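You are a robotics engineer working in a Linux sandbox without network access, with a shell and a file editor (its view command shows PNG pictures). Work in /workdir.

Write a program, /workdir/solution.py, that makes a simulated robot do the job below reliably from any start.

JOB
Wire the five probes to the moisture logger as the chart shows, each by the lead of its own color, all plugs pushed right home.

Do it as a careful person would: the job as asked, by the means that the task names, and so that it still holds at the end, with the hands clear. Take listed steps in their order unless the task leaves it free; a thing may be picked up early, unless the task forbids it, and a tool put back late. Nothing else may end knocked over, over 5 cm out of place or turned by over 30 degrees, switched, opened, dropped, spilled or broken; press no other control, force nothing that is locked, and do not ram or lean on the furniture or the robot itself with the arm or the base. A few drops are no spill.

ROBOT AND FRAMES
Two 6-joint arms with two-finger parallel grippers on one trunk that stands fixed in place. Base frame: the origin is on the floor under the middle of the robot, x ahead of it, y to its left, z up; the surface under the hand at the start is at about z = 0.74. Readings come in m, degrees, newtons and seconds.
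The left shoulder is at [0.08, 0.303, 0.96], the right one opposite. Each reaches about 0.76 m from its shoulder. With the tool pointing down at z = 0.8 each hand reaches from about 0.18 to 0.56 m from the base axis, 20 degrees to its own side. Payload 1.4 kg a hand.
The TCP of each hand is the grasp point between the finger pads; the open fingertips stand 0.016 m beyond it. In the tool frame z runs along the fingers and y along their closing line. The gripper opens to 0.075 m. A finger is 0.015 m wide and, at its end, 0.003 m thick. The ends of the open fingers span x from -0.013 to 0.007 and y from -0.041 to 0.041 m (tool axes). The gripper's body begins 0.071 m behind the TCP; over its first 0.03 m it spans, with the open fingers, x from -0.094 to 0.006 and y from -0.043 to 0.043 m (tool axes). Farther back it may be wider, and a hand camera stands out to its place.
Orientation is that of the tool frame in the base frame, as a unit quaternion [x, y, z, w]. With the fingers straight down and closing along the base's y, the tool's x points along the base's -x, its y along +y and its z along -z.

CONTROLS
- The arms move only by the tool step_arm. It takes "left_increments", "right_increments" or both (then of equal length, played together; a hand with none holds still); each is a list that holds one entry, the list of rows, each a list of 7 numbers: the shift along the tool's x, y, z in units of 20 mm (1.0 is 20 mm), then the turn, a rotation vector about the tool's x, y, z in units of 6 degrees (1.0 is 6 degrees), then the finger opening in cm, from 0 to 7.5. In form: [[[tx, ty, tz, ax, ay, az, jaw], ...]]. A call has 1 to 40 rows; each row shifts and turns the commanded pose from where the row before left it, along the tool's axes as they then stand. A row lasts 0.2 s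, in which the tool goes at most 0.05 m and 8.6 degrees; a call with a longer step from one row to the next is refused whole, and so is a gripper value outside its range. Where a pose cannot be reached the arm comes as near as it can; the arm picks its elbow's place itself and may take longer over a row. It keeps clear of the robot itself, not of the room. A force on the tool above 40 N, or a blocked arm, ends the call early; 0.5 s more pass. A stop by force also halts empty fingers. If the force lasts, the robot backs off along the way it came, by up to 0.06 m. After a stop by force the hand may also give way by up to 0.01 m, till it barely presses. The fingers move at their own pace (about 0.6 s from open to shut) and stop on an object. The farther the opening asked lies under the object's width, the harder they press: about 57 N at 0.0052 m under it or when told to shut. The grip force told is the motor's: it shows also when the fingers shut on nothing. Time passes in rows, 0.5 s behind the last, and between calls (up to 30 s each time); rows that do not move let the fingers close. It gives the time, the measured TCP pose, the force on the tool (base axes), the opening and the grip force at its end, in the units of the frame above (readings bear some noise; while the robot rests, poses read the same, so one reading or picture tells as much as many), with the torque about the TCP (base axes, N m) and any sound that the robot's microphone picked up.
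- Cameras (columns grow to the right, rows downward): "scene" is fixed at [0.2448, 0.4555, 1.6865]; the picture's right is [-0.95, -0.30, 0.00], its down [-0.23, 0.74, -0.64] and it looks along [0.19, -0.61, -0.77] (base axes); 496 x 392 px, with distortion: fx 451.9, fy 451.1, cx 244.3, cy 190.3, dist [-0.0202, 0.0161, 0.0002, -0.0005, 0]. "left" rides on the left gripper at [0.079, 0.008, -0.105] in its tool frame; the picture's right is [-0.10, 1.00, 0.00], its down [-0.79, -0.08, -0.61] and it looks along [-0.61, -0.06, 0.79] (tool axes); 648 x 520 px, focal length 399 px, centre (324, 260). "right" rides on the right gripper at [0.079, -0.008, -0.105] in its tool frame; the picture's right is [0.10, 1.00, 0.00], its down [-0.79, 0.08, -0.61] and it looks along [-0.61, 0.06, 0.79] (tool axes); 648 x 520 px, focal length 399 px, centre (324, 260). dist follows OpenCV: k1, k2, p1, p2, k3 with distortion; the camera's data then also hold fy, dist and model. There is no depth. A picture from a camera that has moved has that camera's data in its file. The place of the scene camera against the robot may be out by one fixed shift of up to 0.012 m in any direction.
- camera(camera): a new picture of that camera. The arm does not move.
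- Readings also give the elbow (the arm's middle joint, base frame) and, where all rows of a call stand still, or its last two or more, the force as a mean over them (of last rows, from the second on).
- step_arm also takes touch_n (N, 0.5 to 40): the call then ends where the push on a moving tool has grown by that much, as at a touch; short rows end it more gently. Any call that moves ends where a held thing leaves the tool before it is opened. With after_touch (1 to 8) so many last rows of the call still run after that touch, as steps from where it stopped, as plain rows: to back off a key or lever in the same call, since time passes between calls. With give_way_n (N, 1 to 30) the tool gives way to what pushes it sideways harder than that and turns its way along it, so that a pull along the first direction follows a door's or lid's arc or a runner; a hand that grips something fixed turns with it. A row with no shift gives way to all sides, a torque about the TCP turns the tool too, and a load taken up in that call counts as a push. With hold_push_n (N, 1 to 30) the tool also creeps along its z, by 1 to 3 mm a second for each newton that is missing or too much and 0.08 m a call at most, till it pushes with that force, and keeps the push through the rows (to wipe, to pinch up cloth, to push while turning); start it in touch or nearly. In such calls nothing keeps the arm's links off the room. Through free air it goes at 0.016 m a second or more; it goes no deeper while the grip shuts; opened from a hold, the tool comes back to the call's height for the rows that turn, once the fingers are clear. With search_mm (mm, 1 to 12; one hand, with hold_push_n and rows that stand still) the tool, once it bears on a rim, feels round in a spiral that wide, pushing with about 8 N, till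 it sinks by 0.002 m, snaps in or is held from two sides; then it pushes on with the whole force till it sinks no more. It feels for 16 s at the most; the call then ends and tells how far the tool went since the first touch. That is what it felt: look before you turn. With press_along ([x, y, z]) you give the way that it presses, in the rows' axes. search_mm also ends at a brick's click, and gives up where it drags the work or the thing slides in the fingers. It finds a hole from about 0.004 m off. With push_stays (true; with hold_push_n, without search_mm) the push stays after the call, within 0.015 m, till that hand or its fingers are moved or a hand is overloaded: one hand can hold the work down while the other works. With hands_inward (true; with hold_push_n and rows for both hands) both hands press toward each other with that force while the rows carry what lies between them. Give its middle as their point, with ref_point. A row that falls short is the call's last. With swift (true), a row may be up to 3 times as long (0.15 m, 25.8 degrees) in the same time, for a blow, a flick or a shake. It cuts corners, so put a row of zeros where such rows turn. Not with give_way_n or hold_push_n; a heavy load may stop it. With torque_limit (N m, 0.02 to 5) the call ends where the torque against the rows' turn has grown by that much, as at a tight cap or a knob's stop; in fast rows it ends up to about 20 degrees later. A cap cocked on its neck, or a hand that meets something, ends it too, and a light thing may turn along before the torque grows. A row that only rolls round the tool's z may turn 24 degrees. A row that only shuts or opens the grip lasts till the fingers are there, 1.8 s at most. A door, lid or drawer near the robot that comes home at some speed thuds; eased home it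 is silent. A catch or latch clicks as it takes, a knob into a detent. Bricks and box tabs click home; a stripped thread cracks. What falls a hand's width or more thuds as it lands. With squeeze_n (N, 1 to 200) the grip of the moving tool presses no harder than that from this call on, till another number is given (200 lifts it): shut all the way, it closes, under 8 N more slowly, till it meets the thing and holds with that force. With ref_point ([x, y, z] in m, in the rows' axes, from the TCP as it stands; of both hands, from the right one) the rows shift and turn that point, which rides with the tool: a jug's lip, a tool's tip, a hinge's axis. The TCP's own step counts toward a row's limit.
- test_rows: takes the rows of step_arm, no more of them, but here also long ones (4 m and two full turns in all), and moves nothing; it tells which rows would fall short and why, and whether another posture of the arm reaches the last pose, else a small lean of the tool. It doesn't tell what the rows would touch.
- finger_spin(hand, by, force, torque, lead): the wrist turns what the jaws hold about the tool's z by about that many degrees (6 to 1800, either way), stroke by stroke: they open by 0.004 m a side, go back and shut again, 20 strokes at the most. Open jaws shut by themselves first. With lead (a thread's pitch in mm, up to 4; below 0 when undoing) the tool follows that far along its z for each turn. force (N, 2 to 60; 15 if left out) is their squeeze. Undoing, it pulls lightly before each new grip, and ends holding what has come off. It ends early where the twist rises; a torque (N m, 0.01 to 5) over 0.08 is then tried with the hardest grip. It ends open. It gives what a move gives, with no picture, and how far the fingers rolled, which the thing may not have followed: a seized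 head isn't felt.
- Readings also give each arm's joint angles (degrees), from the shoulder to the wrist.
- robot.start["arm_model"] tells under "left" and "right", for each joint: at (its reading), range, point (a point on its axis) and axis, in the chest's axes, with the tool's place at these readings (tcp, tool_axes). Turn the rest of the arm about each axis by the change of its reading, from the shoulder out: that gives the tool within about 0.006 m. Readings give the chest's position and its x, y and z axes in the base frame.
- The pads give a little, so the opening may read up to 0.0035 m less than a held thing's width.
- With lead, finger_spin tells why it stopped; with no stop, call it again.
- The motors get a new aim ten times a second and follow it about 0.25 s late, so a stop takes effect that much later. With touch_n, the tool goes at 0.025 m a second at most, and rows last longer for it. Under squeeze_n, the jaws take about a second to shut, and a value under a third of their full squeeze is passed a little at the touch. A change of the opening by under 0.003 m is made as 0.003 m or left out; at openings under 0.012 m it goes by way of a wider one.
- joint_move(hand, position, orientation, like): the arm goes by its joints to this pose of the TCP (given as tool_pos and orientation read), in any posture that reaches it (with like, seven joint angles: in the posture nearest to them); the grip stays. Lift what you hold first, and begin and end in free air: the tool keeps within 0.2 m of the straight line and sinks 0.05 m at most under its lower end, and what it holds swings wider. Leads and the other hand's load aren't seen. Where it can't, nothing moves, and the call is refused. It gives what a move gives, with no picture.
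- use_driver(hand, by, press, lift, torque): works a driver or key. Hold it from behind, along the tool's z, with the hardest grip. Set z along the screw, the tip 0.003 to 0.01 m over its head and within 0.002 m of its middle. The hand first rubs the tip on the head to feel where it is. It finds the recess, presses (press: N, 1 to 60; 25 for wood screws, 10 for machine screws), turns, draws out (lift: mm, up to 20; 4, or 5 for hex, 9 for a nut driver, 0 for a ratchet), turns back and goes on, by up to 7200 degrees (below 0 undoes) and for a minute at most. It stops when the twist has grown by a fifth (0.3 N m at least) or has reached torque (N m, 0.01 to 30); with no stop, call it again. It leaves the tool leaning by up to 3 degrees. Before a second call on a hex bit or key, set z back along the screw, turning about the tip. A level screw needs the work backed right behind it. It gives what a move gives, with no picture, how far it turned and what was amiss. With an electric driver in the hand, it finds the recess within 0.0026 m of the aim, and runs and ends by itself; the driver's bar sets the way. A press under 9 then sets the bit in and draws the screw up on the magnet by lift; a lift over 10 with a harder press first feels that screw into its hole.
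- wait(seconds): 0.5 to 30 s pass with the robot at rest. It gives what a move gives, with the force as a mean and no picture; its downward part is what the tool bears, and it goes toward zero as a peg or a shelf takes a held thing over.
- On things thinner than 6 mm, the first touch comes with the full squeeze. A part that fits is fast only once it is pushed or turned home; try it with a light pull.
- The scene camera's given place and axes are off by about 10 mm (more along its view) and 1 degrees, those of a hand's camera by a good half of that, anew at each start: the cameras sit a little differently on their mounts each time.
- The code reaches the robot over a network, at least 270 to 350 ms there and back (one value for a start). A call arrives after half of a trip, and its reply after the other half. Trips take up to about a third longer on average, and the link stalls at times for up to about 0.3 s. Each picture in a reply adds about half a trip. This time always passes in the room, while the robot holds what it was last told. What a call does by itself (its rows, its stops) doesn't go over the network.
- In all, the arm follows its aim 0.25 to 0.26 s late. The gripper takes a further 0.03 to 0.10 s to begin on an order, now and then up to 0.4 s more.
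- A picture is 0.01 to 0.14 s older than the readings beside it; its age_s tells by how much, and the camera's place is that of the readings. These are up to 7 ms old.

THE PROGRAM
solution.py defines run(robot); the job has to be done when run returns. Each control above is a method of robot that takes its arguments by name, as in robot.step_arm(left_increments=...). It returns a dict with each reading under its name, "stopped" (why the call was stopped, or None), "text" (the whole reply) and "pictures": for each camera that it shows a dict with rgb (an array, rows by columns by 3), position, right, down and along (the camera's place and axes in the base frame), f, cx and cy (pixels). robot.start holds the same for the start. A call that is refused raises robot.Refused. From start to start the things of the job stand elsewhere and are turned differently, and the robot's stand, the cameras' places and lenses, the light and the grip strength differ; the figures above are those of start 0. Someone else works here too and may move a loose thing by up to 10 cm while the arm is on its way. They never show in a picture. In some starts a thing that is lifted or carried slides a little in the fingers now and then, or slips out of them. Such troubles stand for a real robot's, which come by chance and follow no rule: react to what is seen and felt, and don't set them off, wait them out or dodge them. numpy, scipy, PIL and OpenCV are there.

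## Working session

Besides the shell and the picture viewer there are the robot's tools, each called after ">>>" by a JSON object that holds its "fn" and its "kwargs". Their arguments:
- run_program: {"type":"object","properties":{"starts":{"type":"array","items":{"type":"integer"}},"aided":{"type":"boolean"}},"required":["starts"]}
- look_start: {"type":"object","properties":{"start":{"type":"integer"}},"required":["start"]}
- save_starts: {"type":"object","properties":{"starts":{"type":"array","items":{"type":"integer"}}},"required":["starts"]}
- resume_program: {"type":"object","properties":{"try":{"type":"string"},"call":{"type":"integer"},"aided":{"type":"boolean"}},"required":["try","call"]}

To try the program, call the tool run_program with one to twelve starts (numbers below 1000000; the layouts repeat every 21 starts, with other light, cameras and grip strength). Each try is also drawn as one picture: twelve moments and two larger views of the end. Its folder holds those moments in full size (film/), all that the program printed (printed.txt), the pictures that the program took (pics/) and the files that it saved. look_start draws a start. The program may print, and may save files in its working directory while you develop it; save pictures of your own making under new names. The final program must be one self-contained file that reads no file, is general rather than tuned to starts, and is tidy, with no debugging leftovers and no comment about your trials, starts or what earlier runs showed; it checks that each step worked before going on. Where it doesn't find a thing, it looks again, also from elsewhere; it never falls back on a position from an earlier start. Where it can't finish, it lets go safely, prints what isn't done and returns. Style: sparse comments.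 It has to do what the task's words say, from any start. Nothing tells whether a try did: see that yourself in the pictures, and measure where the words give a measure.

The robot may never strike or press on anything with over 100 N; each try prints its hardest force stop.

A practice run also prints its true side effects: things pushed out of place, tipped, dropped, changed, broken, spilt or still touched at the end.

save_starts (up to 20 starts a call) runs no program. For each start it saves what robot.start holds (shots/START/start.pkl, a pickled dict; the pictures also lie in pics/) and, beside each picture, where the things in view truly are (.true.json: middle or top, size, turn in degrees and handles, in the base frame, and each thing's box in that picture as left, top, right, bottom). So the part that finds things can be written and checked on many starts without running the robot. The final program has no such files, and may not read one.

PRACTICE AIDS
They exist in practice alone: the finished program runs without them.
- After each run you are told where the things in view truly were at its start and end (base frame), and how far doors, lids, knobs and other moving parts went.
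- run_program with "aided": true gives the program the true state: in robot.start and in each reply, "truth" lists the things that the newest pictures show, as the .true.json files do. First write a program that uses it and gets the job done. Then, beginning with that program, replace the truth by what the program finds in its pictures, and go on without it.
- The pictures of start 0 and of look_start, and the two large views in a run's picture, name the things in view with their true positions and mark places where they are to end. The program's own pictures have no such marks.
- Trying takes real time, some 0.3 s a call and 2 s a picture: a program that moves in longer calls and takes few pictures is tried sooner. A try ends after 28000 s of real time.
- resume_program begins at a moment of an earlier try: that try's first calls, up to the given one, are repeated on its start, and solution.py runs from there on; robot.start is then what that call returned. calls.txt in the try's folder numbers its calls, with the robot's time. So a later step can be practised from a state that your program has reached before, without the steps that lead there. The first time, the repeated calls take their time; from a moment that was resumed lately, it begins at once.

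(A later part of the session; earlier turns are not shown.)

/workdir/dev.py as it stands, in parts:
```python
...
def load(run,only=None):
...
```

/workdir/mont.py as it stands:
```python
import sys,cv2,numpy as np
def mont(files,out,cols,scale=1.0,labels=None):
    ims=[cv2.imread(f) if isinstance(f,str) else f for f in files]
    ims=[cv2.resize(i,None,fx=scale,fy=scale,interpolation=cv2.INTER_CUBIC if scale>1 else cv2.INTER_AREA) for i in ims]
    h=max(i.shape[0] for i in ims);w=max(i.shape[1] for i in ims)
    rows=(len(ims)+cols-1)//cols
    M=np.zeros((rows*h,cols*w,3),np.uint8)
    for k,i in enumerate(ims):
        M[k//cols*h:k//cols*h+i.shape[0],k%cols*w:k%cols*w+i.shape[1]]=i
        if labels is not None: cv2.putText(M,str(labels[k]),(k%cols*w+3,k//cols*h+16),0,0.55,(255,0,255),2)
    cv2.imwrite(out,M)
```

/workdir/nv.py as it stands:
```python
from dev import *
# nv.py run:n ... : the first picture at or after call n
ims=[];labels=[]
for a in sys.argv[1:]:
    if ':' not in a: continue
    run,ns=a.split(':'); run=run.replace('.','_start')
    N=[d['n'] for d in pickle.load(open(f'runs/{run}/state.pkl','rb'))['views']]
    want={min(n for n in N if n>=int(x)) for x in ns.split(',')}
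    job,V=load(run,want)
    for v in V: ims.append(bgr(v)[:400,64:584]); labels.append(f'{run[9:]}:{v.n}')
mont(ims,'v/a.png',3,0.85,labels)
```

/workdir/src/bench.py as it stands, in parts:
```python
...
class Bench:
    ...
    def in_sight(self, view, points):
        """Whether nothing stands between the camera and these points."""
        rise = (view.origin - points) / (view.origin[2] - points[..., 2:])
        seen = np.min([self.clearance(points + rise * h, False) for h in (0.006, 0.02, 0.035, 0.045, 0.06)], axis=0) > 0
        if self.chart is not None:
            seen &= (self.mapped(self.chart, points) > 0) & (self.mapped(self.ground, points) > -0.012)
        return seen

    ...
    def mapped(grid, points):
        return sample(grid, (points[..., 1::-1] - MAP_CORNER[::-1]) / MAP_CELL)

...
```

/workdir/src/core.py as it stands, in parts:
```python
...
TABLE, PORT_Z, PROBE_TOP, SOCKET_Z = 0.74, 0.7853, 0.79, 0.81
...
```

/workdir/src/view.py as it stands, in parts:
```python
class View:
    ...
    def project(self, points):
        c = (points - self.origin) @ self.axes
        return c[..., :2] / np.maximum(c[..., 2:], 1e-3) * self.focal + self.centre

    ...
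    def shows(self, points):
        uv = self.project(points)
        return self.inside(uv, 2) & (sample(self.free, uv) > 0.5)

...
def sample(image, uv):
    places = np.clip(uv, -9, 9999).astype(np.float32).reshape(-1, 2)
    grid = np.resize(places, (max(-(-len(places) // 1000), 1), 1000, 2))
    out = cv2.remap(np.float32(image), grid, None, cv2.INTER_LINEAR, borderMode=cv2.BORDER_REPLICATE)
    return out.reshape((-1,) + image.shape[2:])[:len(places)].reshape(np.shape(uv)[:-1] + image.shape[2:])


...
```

```bash
cd /workdir && awk '/#722 pic/,/#732 pic/' runs/044_start112/log.txt | cut -c1-200; awk '/#758 pic/,/#780 pic/' runs/044_start112/log.txt | cut -c1-200;  awk '/#509 pic/,/#539 pic/' runs/044_start111/log.txt | cut -c1-200
```

```text
#722 pic left p [375.4 108.9 812.8]
  held 722 green alpha 67.0 [ 1.8 -0.3] score 8.9 
wall [ 329.6 -167.2  749. ] [99.9  4.3] [-3.] goal 22 deeper 0
#723 left t 1816.8 p [ 282.2 -168.5  824.8] lag [-0.5  1.3  0.2 -0.3 -0.8 -0.5] F [ 0.2 -2.2  2.2] open 11.7 50.8 elbow 47.8 47.6 
#724 left t 1818.7 p [ 287.  -169.3  767.9] lag [-0.4  1.4  0.7 -1.1 -0.6 -0.5] F [-0.8 -3.   2. ] open 11.7 50.7 elbow 52.0 51.7 
#725 left t 1820.0 p [ 286.5 -169.4  763.8] lag [-0.4  1.2  0.2 -0.3 -0.4 -0.4] F [-3.   5.3  1.8] open 12.6 5.4 elbow 52.0 52.2 
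#726 left t 1822.8 p [ 312.5 -170.3  785. ] lag [-0.8  0.9 -0.4 -0.3  1.9 -0.1] F [-7.8 10.5  0. ] open 12.6 3.7 elbow 41.6 41.7 
  stage [10.  -1.9 -2. ]
#727 left t 1825.3 p [ 313.5 -163.2  783.5] lag [-0.8 -1.2 -0.3 -0.1  1.7 -0.3] F [  3.2 -11.8  -0.4] open 12.6 4.1 elbow 42.4 42.6 
  stage [ 8.1  2.6 -2.3]
#728 left t 1827.0 p [ 317.7 -170.6  795.6] lag [-1.   1.1  0.1 -1.   1.7 -0.4] F [-6.6  9.9  1.2] open 12.6 4.2 elbow 39.9 39.5 
  stage [10.6 -1.5 -2.9]
#729 left t 1828.1 p [ 308.8 -164.8  783.2] lag [ 0.8 -2.6  0.9 -1.1  0.9  1. ] F [  5.6 -13.   -0.7] open 12.6 4.0 elbow 42.4 42.5 
#730 left t 1829.3 p [ 310.9 -168.2  789.3] lag [ 0.4 -2.   1.  -0.6  0.8  0.6] F [  5.4 -13.3  -0.3] open 11.7 51.8 elbow 42.5 42.4 
#731 left t 1831.4 p [ 289.4 -175.1  860.2] lag [ 0.3 -2.2  1.1  0.1 -0.6  0.3] F [ 3.2 -9.  -1.4] open 11.7 51.3 elbow 33.5 33.2 
#732 pic left p [ 289.4 -175.1  860.2]
#758 pic left p [388.   55.3 812.8]
  held 758 green alpha 69.9 [ 0.9 -0.3] score 8.1 
wall [ 329.6 -167.2  749. ] [99.9  4.3] [-0.1] goal 22 deeper 0
#759 left t 1907.8 p [318.2  -8.4 961.4] lag [ 0.4  0.7 -0.2 -0.   0.6 -1.3] F [-6.5  7.4 -3.9] open 11.7 49.4 elbow 53.9 53.8 
#760 left t 1916.9 p [ 281.9 -162.4  844.5] lag [-0.3  1.6 -0.3 -0.3  0.7 -0.6] F [-0.5 -0.6  1.8] open 11.7 48.8 elbow 44.4 44.1 
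#761 left t 1918.4 p [ 280.8 -169.1  823.5] lag [-0.4  1.4 -0.1 -0.1  0.7 -0.6] F [-0.7 -0.5  2.4] open 11.7 48.3 elbow 44.5 44.4 
#762 left t 1920.1 p [ 288.5 -167.3  766.9] lag [-0.3  1.5  0.4 -1.2  0.7 -0.6] F [-0.5 -1.3  2.1] open 11.7 49.5 elbow 48.9 48.8 
#763 left t 1921.9 p [ 289.5 -168.3  763.2] lag [-0.3  1.1  0.4 -0.5  0.7 -0.6] F [-1.   0.6  1.5] open 12.6 5.2 elbow 48.9 48.8 
#764 left t 1924.5 p [ 307.6 -171.2  792.8] lag [-1.2 -0.5  0.2 -1.9  2.5 -0.4] F [-5.3  5.3 -1.6] open 12.6 3.6 elbow 37.7 37.6 
  stage [10.   4.   0.9]
#765 left t 1927.0 p [ 310.6 -165.1  778.1] lag [-0.3 -1.9  0.5 -2.3  3.6  0.4] F [  3.8 -12.3  -1.6] open 12.6 4.1 elbow 39.9 39.8 
  stage [14.   6.  -0.3]
#766 left t 1929.3 p [ 318.6 -168.1  789.2] lag [-1.3  1.  -0.5 -1.7  3.2 -0.4] F [-8.3 11.6 -0.1] open 12.6 4.3 elbow 36.7 36.7 
  stage [20.  -1.8 -1. ]
#767 left t 1930.3 p [ 311.7 -157.7  776.2] lag [ 0.8 -2.2 -0.2 -0.9  1.3  1.1] F [  6.4 -13.   -3. ] open 12.6 4.4 elbow 41.3 41.2 
#768 left t 1931.6 p [ 315.6 -162.   786. ] lag [ 0.4 -1.1 -0.4 -0.1  0.6  0.4] F [ 0.7  0.  -2.3] open 11.7 51.8 elbow 41.7 41.4 
#769 left t 1933.5 p [ 288.7 -168.6  852.1] lag [ 0.3 -0.4 -2.8  1.8 -0.6  0.4] F [ 1.3 -1.6 -1.7] open 11.7 51.6 elbow 34.9 35.2 
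#770 pic left p [ 288.7 -168.6  852.1]
  held 770 green alpha 42.5 [-1.5  0.2] score 10.9 
wall [ 329.6 -167.2  749. ] [99.9  4.3] [-4] goal 22 deeper 8.5
#771 left t 1935.7 p [ 294.9 -166.1  829.3] lag [ 0.2 -1.4  0.1 -0.6  1.   0.6] F [  5.6 -12.9   0.4] open 11.7 52.0 elbow 43.0 43.2 
#772 left t 1937.5 p [ 305.9 -166.9  779.2] lag [-0.5  0.6  2.6 -2.8  0.7 -0.7] F [ 0.3 -1.9  1.7] open 11.7 52.4 elbow 46.7 46.4 
#773 left t 1939.5 p [ 303.9 -167.9  772.8] lag [-0.3  0.7  0.8 -0.7  0.7 -0.4] F [ 2.  -4.9  0.9] open 12.6 4.5 elbow 48.1 48.3 
#774 left t 1942.2 p [ 319.6 -167.8  782.2] lag [-1.3  0.9 -0.9 -0.8  1.7 -0.5] F [-9.  13.1 -0.4] open 12.6 4.6 elbow 39.1 39.1 
  stage [10.   3.8 -2.5]
#775 left t 1944.7 p [ 324.4 -166.7  786. ] lag [-1.3  0.9 -0.8 -1.4  2.1 -0.5] F [-9.  14.1 -1.2] open 12.6 4.5 elbow 36.0 35.9 
  stage [13.8  1.7 -2. ]
#776 left t 1946.4 p [ 325.2 -166.8  786.3] lag [-1.3  0.8 -0.5 -1.7  2.3 -0.6] F [-9.6 13.8 -0.2] open 12.6 5.0 elbow 35.2 34.9 
  stage [15.4  0.9 -1.8]
#777 left t 1947.6 p [ 315.4 -164.2  779.5] lag [ 0.4 -2.   0.9 -0.9  1.   0.8] F [  6.5 -12.5  -1.5] open 12.6 4.0 elbow 38.6 38.6 
#778 left t 1948.9 p [ 319.7 -162.6  782. ] lag [ 0.4 -1.5  0.4 -0.5  0.7  0.3] F [ 0.7  2.  -2.8] open 11.7 52.2 elbow 39.2 39.1 
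#779 left t 1950.7 p [ 295.2 -167.9  852. ] lag [ 0.2 -1.4 -0.2  0.  -0.8  0.2] F [-1.2  3.8 -3.1] open 11.7 52.2 elbow 31.2 31.4 
#780 pic left p [ 295.2 -167.9  852. ]
#509 pic left p [442.2  87.2 814.5]
  held 509 green alpha 74.7 [ 4.2 -0.8] score 7.8 
wall [491.6  32.2 749. ] [70.7 70.7] [18.7] goal 22 deeper 0
#510 left t 1200.3 p [462.9   1.6 836.3] lag [-0.5  1.5 -1.3  1.1 -0.9 -0.9] F [-11.9   6.9  -1.2] open 11.9 58.1 elbow 42.4 42.6 
#511 left t 1202.2 p [463.1   6.2 775.2] lag [-0.4  1.4  0.4 -0.9 -0.7 -0.6] F [-0.3 -0.6  1.6] open 11.9 57.7 elbow 49.9 49.9 
#512 left t 1204.0 p [464.1   6.  772.4] lag [-0.4  1.1  0.3 -0.4 -0.7 -0.4] F [-2.   0.5  1.9] open 12.5 5.8 elbow 50.0 50.0 
#513 left t 1206.7 p [478.9  15.3 780.6] lag [-0.3 -1.8  0.5 -0.   2.9  0.9] F [11.3 -8.9 -1.6] open 12.5 5.9 elbow 46.9 47.1 
  stage [10.   5.1 15.3]
#514 left t 1209.4 p [481.9  23.4 784.4] lag [-0.3 -2.1  1.1 -1.1  2.5  0.5] F [ 6.7 -6.2 -2.2] open 12.5 6.0 elbow 54.7 54.6 
  stage [15.1 -1.2 -2. ]
#515 left t 1211.1 p [475.9  18.7 784.3] lag [ 0.3 -1.2  0.5 -0.5  0.6  0.4] F [ 3.9 -3.2 -0.7] open 12.5 5.9 elbow 55.4 55.4 
#516 left t 1212.4 p [478.1  22.1 783.7] lag [ 0.3 -1.1  0.2 -0.3  0.6  0.5] F [ 3.5 -3.4 -0.5] open 11.9 59.1 elbow 55.6 55.6 
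#517 left t 1214.3 p [462.2   2.4 849.3] lag [ 0.4 -1.6 -0.1  0.1 -0.5  0.7] F [-0.5  0.2 -2.2] open 11.9 59.2 elbow 46.5 46.2 
#518 pic left p [462.2   2.4 849.3]
  held 518 green alpha 62.0 [ 3.6 -1.1] score 8.5 
wall [497.5  28.8 749. ] [70.7 70.7] [6.] goal 22 deeper 16.8
#519 left t 1216.7 p [481.1  12.7 836.7] lag [-0.   1.2 -0.8  0.5 -1.  -0.8] F [-10.7   7.6  -1.5] open 11.9 58.7 elbow 41.8 42.0 
#520 left t 1218.6 p [480.4  16.9 776.4] lag [-0.5  1.9 -0.4 -0.7 -0.7 -0.7] F [-0.7 -0.6  3. ] open 11.9 59.2 elbow 50.6 50.9 
#521 left t 1220.4 p [479.8  13.  772.7] lag [-0.4  1.4 -0.2 -0.2 -0.6 -0.4] F [ 0.8 -1.7  2.4] open 12.5 6.1 elbow 50.7 50.8 
#522 left t 1223.2 p [496.8  25.5 785.2] lag [-0.1 -1.1  0.4  0.9  2.6  0.8] F [ 7.4 -6.2 -1.1] open 12.5 5.9 elbow 46.2 46.3 
  stage [10.   2.6  5.5]
#523 left t 1225.7 p [497.9  27.7 782.7] lag [-0.3 -1.8  0.4 -0.3  3.2  0.9] F [10.  -8.2 -2.2] open 12.5 5.7 elbow 49.6 49.6 
  stage [12.6  3.3 -1.4]
#524 left t 1227.4 p [504.3  32.8 788. ] lag [-1.   0.2 -0.1 -0.1  2.1 -0.4] F [-9.6  4.3 -1.1] open 12.5 5.3 elbow 48.2 48.0 
  stage [16.  -5.  -2.5]
#525 left t 1228.5 p [500.6  27.  789.9] lag [ 0.6 -1.3  1.3 -0.9  0.8  0.8] F [ 2.2 -0.8 -1.4] open 12.5 5.3 elbow 48.4 48.3 
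#526 left t 1229.8 p [500.9  28.6 789.8] lag [ 0.2 -1.1  0.9 -0.6  0.4  0.5] F [ 8.  -5.   0.2] open 11.9 58.9 elbow 48.6 48.7 
#527 left t 1231.8 p [483.   12.1 852.9] lag [ 0.3 -0.9 -1.4  0.7 -0.6  0.7] F [-1.6  2.6 -3.6] open 11.9 59.1 elbow 40.2 40.2 
#528 pic left p [483.   12.1 852.9]
  held 528 green alpha 59.5 [ 3.6 -0.9] score 8.6 
wall [ 377.2 -133.   749. ] [96.2 27.2] [3.5] goal 22 deeper 0.0
#529 left t 1236.2 p [ 331.9 -142.5  835.6] lag [-0.4  1.2 -0.9 -0.2 -0.4 -0.5] F [-5.8  9.6 -0.7] open 11.9 58.3 elbow 33.4 32.7 
#530 left t 1238.1 p [ 336.3 -142.8  777.2] lag [-0.6  1.2  1.1 -1.8  0.6 -0.6] F [-0.6 -1.6  3.4] open 11.9 59.5 elbow 41.8 41.5 
#531 left t 1240.0 p [ 337.3 -144.2  773.6] lag [-0.6  1.2  0.3 -0.5  0.6 -0.6] F [-2.3  1.6  1.8] open 12.5 5.7 elbow 42.5 42.3 
#532 left t 1242.6 p [ 353.8 -137.2  783.5] lag [-1.1 -1.3  0.7 -0.7  2.9 -0.7] F [  2.9 -10.3  -0.7] open 12.5 5.9 elbow 34.4 34.4 
  stage [10.   6.   4.2]
#533 left t 1245.9 p [ 352.5 -134.7  779.8] lag [-0.8 -1.4 -0.6 -1.9  4.5  0.5] F [ 1.2 -8.2 -1.9] open 12.5 6.0 elbow 39.6 39.8 
  stage [16.   6.   0.4]
#534 left t 1248.1 p [ 354.9 -134.1  781.6] lag [-2.   1.2 -3.  -0.6  4.4 -0.7] F [-8.8  6.6 -0.1] open 12.5 4.9 elbow 38.6 38.7 
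  stage [22.   6.   0.4]
#535 left t 1249.8 p [ 373.2 -132.1  792.4] lag [-1.3  1.5 -1.5 -1.   2.9 -0.6] F [-9.   8.   1.5] open 12.5 3.4 elbow 35.5 35.5 
  stage [28.  -6.  -1.5]
#536 left t 1250.9 p [ 365.  -129.1  785. ] lag [ 0.6 -1.6 -0.2 -0.4  1.2  0.9] F [  7.1 -10.4  -1.6] open 12.5 4.4 elbow 39.2 39.0 
#537 left t 1252.3 p [ 367.1 -128.9  787.3] lag [ 0.3 -1.3 -0.3 -0.2  0.8  0.6] F [ 3.7 -4.7 -1.6] open 11.9 58.9 elbow 39.2 39.1 
#538 left t 1253.9 p [ 351.8 -136.4  832.8] lag [ 0.3 -1.2 -1.   0.6 -0.5  0.4] F [ 0.2  1.5 -3. ] open 11.9 59.0 elbow 33.2 32.9 
#539 pic left p [ 351.8 -136.4  832.8]
```

```bash
cd /workdir && python3 nv.py 044.112:722,732,758,770,780,790
```

```text
(no output)
```

View /workdir/v/a.png

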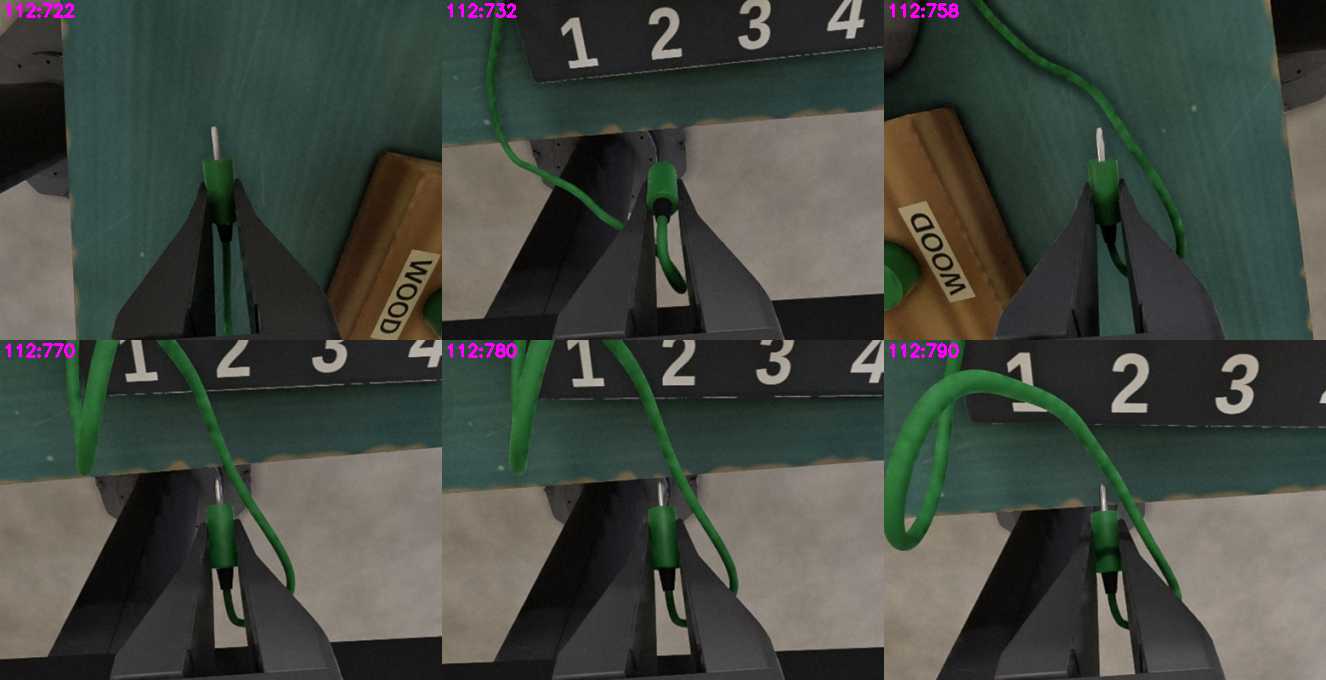

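```bash
cd /workdir && cat > t61.py <<'EOF'
from dev import *
import dev
dev.log=lambda *a:None
def rim(b):
    ys=b.logger[1]+np.linspace(-0.4,0.4,41); xs=np.arange(0.2,0.42,0.001)
    P=np.dstack(np.meshgrid(xs,ys,[TABLE],indexing='ij'))
    x=xs[(b.mapped(b.ground,P)>0).argmax(axis=0)]
    k=np.polyfit(ys,x,1); return k,x-np.polyval(k,ys)
for run in sys.argv[1:]:
    job,V=load(run); b=job.bench; k,res=rim(b); print('==',run,(k*1000).round(1),'res',(res*1000).round().astype(int))
    out=[]
    for v in V:
        if v.origin[2]>1.02 or v.n<60: continue
        ys=v.origin[1]+np.linspace(-0.12,0.12,49); s=np.arange(-0.025,0.025,0.0005)
        P=np.stack([np.polyval(k,ys)[None]+s[:,None],ys[None]+0*s[:,None],TABLE+0*ys[None]+0*s[:,None]],-1)
        ok=v.shows(P).all(axis=0)&(b.in_sight(v,P[-20]))
        T=sample(v.table,v.project(P))>0.5
        ok&=(T[-12:].mean(axis=0)>0.9)&(T[:12].mean(axis=0)<0.1)
        if ok.sum()>15:
            e=s[T[:,ok].argmax(axis=0)]; out.append((v.arm.side[0],v.origin[1],np.percentile(e,15)*1000))
    for side in 'lr':
        e=[o[2] for o in out if o[0]==side]
        if e: print(side,len(e),np.percentile(e,[10,50,90]))
EOF
python3 t61.py 044_start111 044_start112 044_start113 034_start44 034_start47 034_start54 026_start15
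```

```text
bash: 14409 Killed                     python3 t61.py 044_start111 044_start112 044_start113 034_start44 034_start47 034_start54 026_start15
```

```bash
cd /workdir && free -g | head -2 && sed -i "s/job,V=load(run); b=job.bench; k/job,V=load(run,set(range(60,700))); b=job.bench; k/" t61.py && for r in 044_start111 044_start112 044_start113 034_start44 034_start47 034_start54 026_start15; do python3 t61.py $r; done
```

```text
               total        used        free      shared  buff/cache   available
Mem:               3           0           3           0           0           3
== 044_start111 [  6.7 339.1] res [ 0  0  0  0  3 -1 -1 -1 -1 -1  3  2 -2  2 -2 -2  2 -2  2  1  1 -3  1  1 -3  1 -3  0  0  0  0  0  4  0 -1 -1 -1  2 -1  2 -1]
l 12 [-3.5 -2.5 -2. ]
r 28 [-6.  -4.5 -2.2]
== 044_start112 [-18.6 283.3] res [ 4 -4  1  9 -2  2 -2 -1 -5 -5  0  0  1 -3  1 -2 -2  2 -1  3  4  0  0  1  1 -3  2 -2 -2 -1 -1  0  4  4 -3  1  1  2 -2 -1 -1]
l 3 [-7.3 -6.5 -4.5]
r 16 [-6.7 -5.6 -4.1]
== 044_start113 [-15.6 291.8] res [-2  2  2 -1  3 -1  3  0 -1 -3  1  1 -3 -2  1 -2  3 -1  3  4  0 -4  1 -3  0  1 -2 -2 -2 -1  3 -1  0  0  0  1  1 -3  1  2  2]
l 3 [-2.9 -2.5 -1.3]
r 22 [-6.4 -4.2 -3.2]
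== 034_start44 [ 10.1 287.5] res [-2  2 -2  2 -2  1  0 -3 -3  0  0  0  0  0 -1 -1  3  2  3  2  2 -2  2 -2  0  1  0 -3  1  0  4  0  0  0  2 -1 -1 -1 -1 -2 -2]
r 29 [-3.6 -2.  -1.1]
== 034_start47 [-12.8 330.9] res [ 4  0  1  1 -3 -3  2 -2 -2 -2 -1 -1 -1 -1  4  0  0  0  1  1  1  0  2  1  2 -2  3 -1 -1 -1  0  0  0  0  1  1 -3  1 -2 -2  1]
r 24 [-4.5 -2.4  0. ]
== 034_start54 [ -3.4 331.5] res [-3  1  2 -2  1 -2  2 -2 -2 -2  2  2 -2  2 -2  2  3 -1  3  3  2 -1 -1  3 -1 -1 -1 -1 -1 -1 -1  0  0  0  0  0  0  0  0  0  0]
l 4 [-4.5 -4.5 -3.8]
r 28 [-4.1 -3.  -1.8]
== 026_start15 [ -3.3 285. ] res [ 5  1  5  3  1  1  5  1  0  1  0  1  2 -2  1 -2  0  1 -2  1 -6 -2 -6 -6 -6 -5 -2 -5 -5 -5 -2  3  3 -9 -9 -9 -5 -1  6 19 28]
l 13 [-3.1 -1.7 -1. ]
```

```bash
cd /workdir && ls && wc -l src/*.py && cat build.sh && cat param && cat ed.py
```

```text
build.sh
c3.py
dev.py
dg.py
e1.py
e2.py
e23.py
e24.py
e3.py
e4.py
e5.py
e6.py
e7.py
e8.py
ecommon.py
ed.py
hs.py
kin.py
lg.py
m1.py
mock.py
mont.py
mv.py
nv.py
obs.pkl
old
p1.py
param
pics
ps.py
pv.py
runs
sh.py
shots
solution.py
src
start0
sv.py
t1.py
t10.py
t11.py
t12.py
t13.py
t14.py
t15.py
t16.py
t17.py
t18.py
t19.py
t2.out
t2.py
t20.py
t21.py
t22.py
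t23.py
t24.py
t25.py
t26.py
t27.py
t28.py
t29.py
t3.py
t30.py
t31.py
t32.py
t33.py
t34.py
t35.py
t36.py
t37.py
t38.py
t39.py
t4.py
t40.py
t41.py
t42.py
t43.py
t44.py
t44b.py
t45.py
t46.py
t47.py
t48.py
t49.py
t5.py
t50.py
t51.py
t52.py
t53.py
t54.py
t55.py
t56.py
t57.py
t58.py
t59.py
t6.py
t60.py
t61.py
t7.py
t8.py
t9.py
tr.py
v
   186 src/arm.py
   254 src/bench.py
   166 src/core.py
    70 src/dbg.py
    36 src/e20.py
    41 src/e21.py
    15 src/e25.py
    26 src/e27.py
    13 src/e28.py
    16 src/e30.py
    28 src/e31.py
   689 src/job.py
    89 src/motion0.py
   396 src/plan.py
   342 src/see.py
   129 src/view.py
  2496 total
#!/bin/bash
cd /workdir; cat src/core.py src/dbg.py src/view.py src/arm.py src/see.py src/bench.py src/plan.py src/job.py $@ | sed "s|^PARAM={}#PARAM|PARAM=$(cat param)|" > solution.py; python3 -c "import ast;ast.parse(open('solution.py').read())"
{'resume':'/workdir/runs/044_start112/ck312.pkl','limit':500,'only':['white'],'variants':[(0,0.011),(1.12,0.022),(1.12,0.012),(0,0.022),(0,0.007),(1.12,0.022),(0,0.011),(1.12,0.012),(0,0.022)]}
def sub(f,a,b,n=1):
    s=open(f'/workdir/src/{f}.py').read(); assert s.count(a)>=1,(f,a); open(f'/workdir/src/{f}.py','w').write(s.replace(a,b) if n==0 else s.replace(a,b,n))
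def between(f,a,b,new):
    s=open(f'/workdir/src/{f}.py').read(); i=s.index(a); j=s.index(b,i) if b else len(s); open(f'/workdir/src/{f}.py','w').write(s[:i]+new+s[j:])
```

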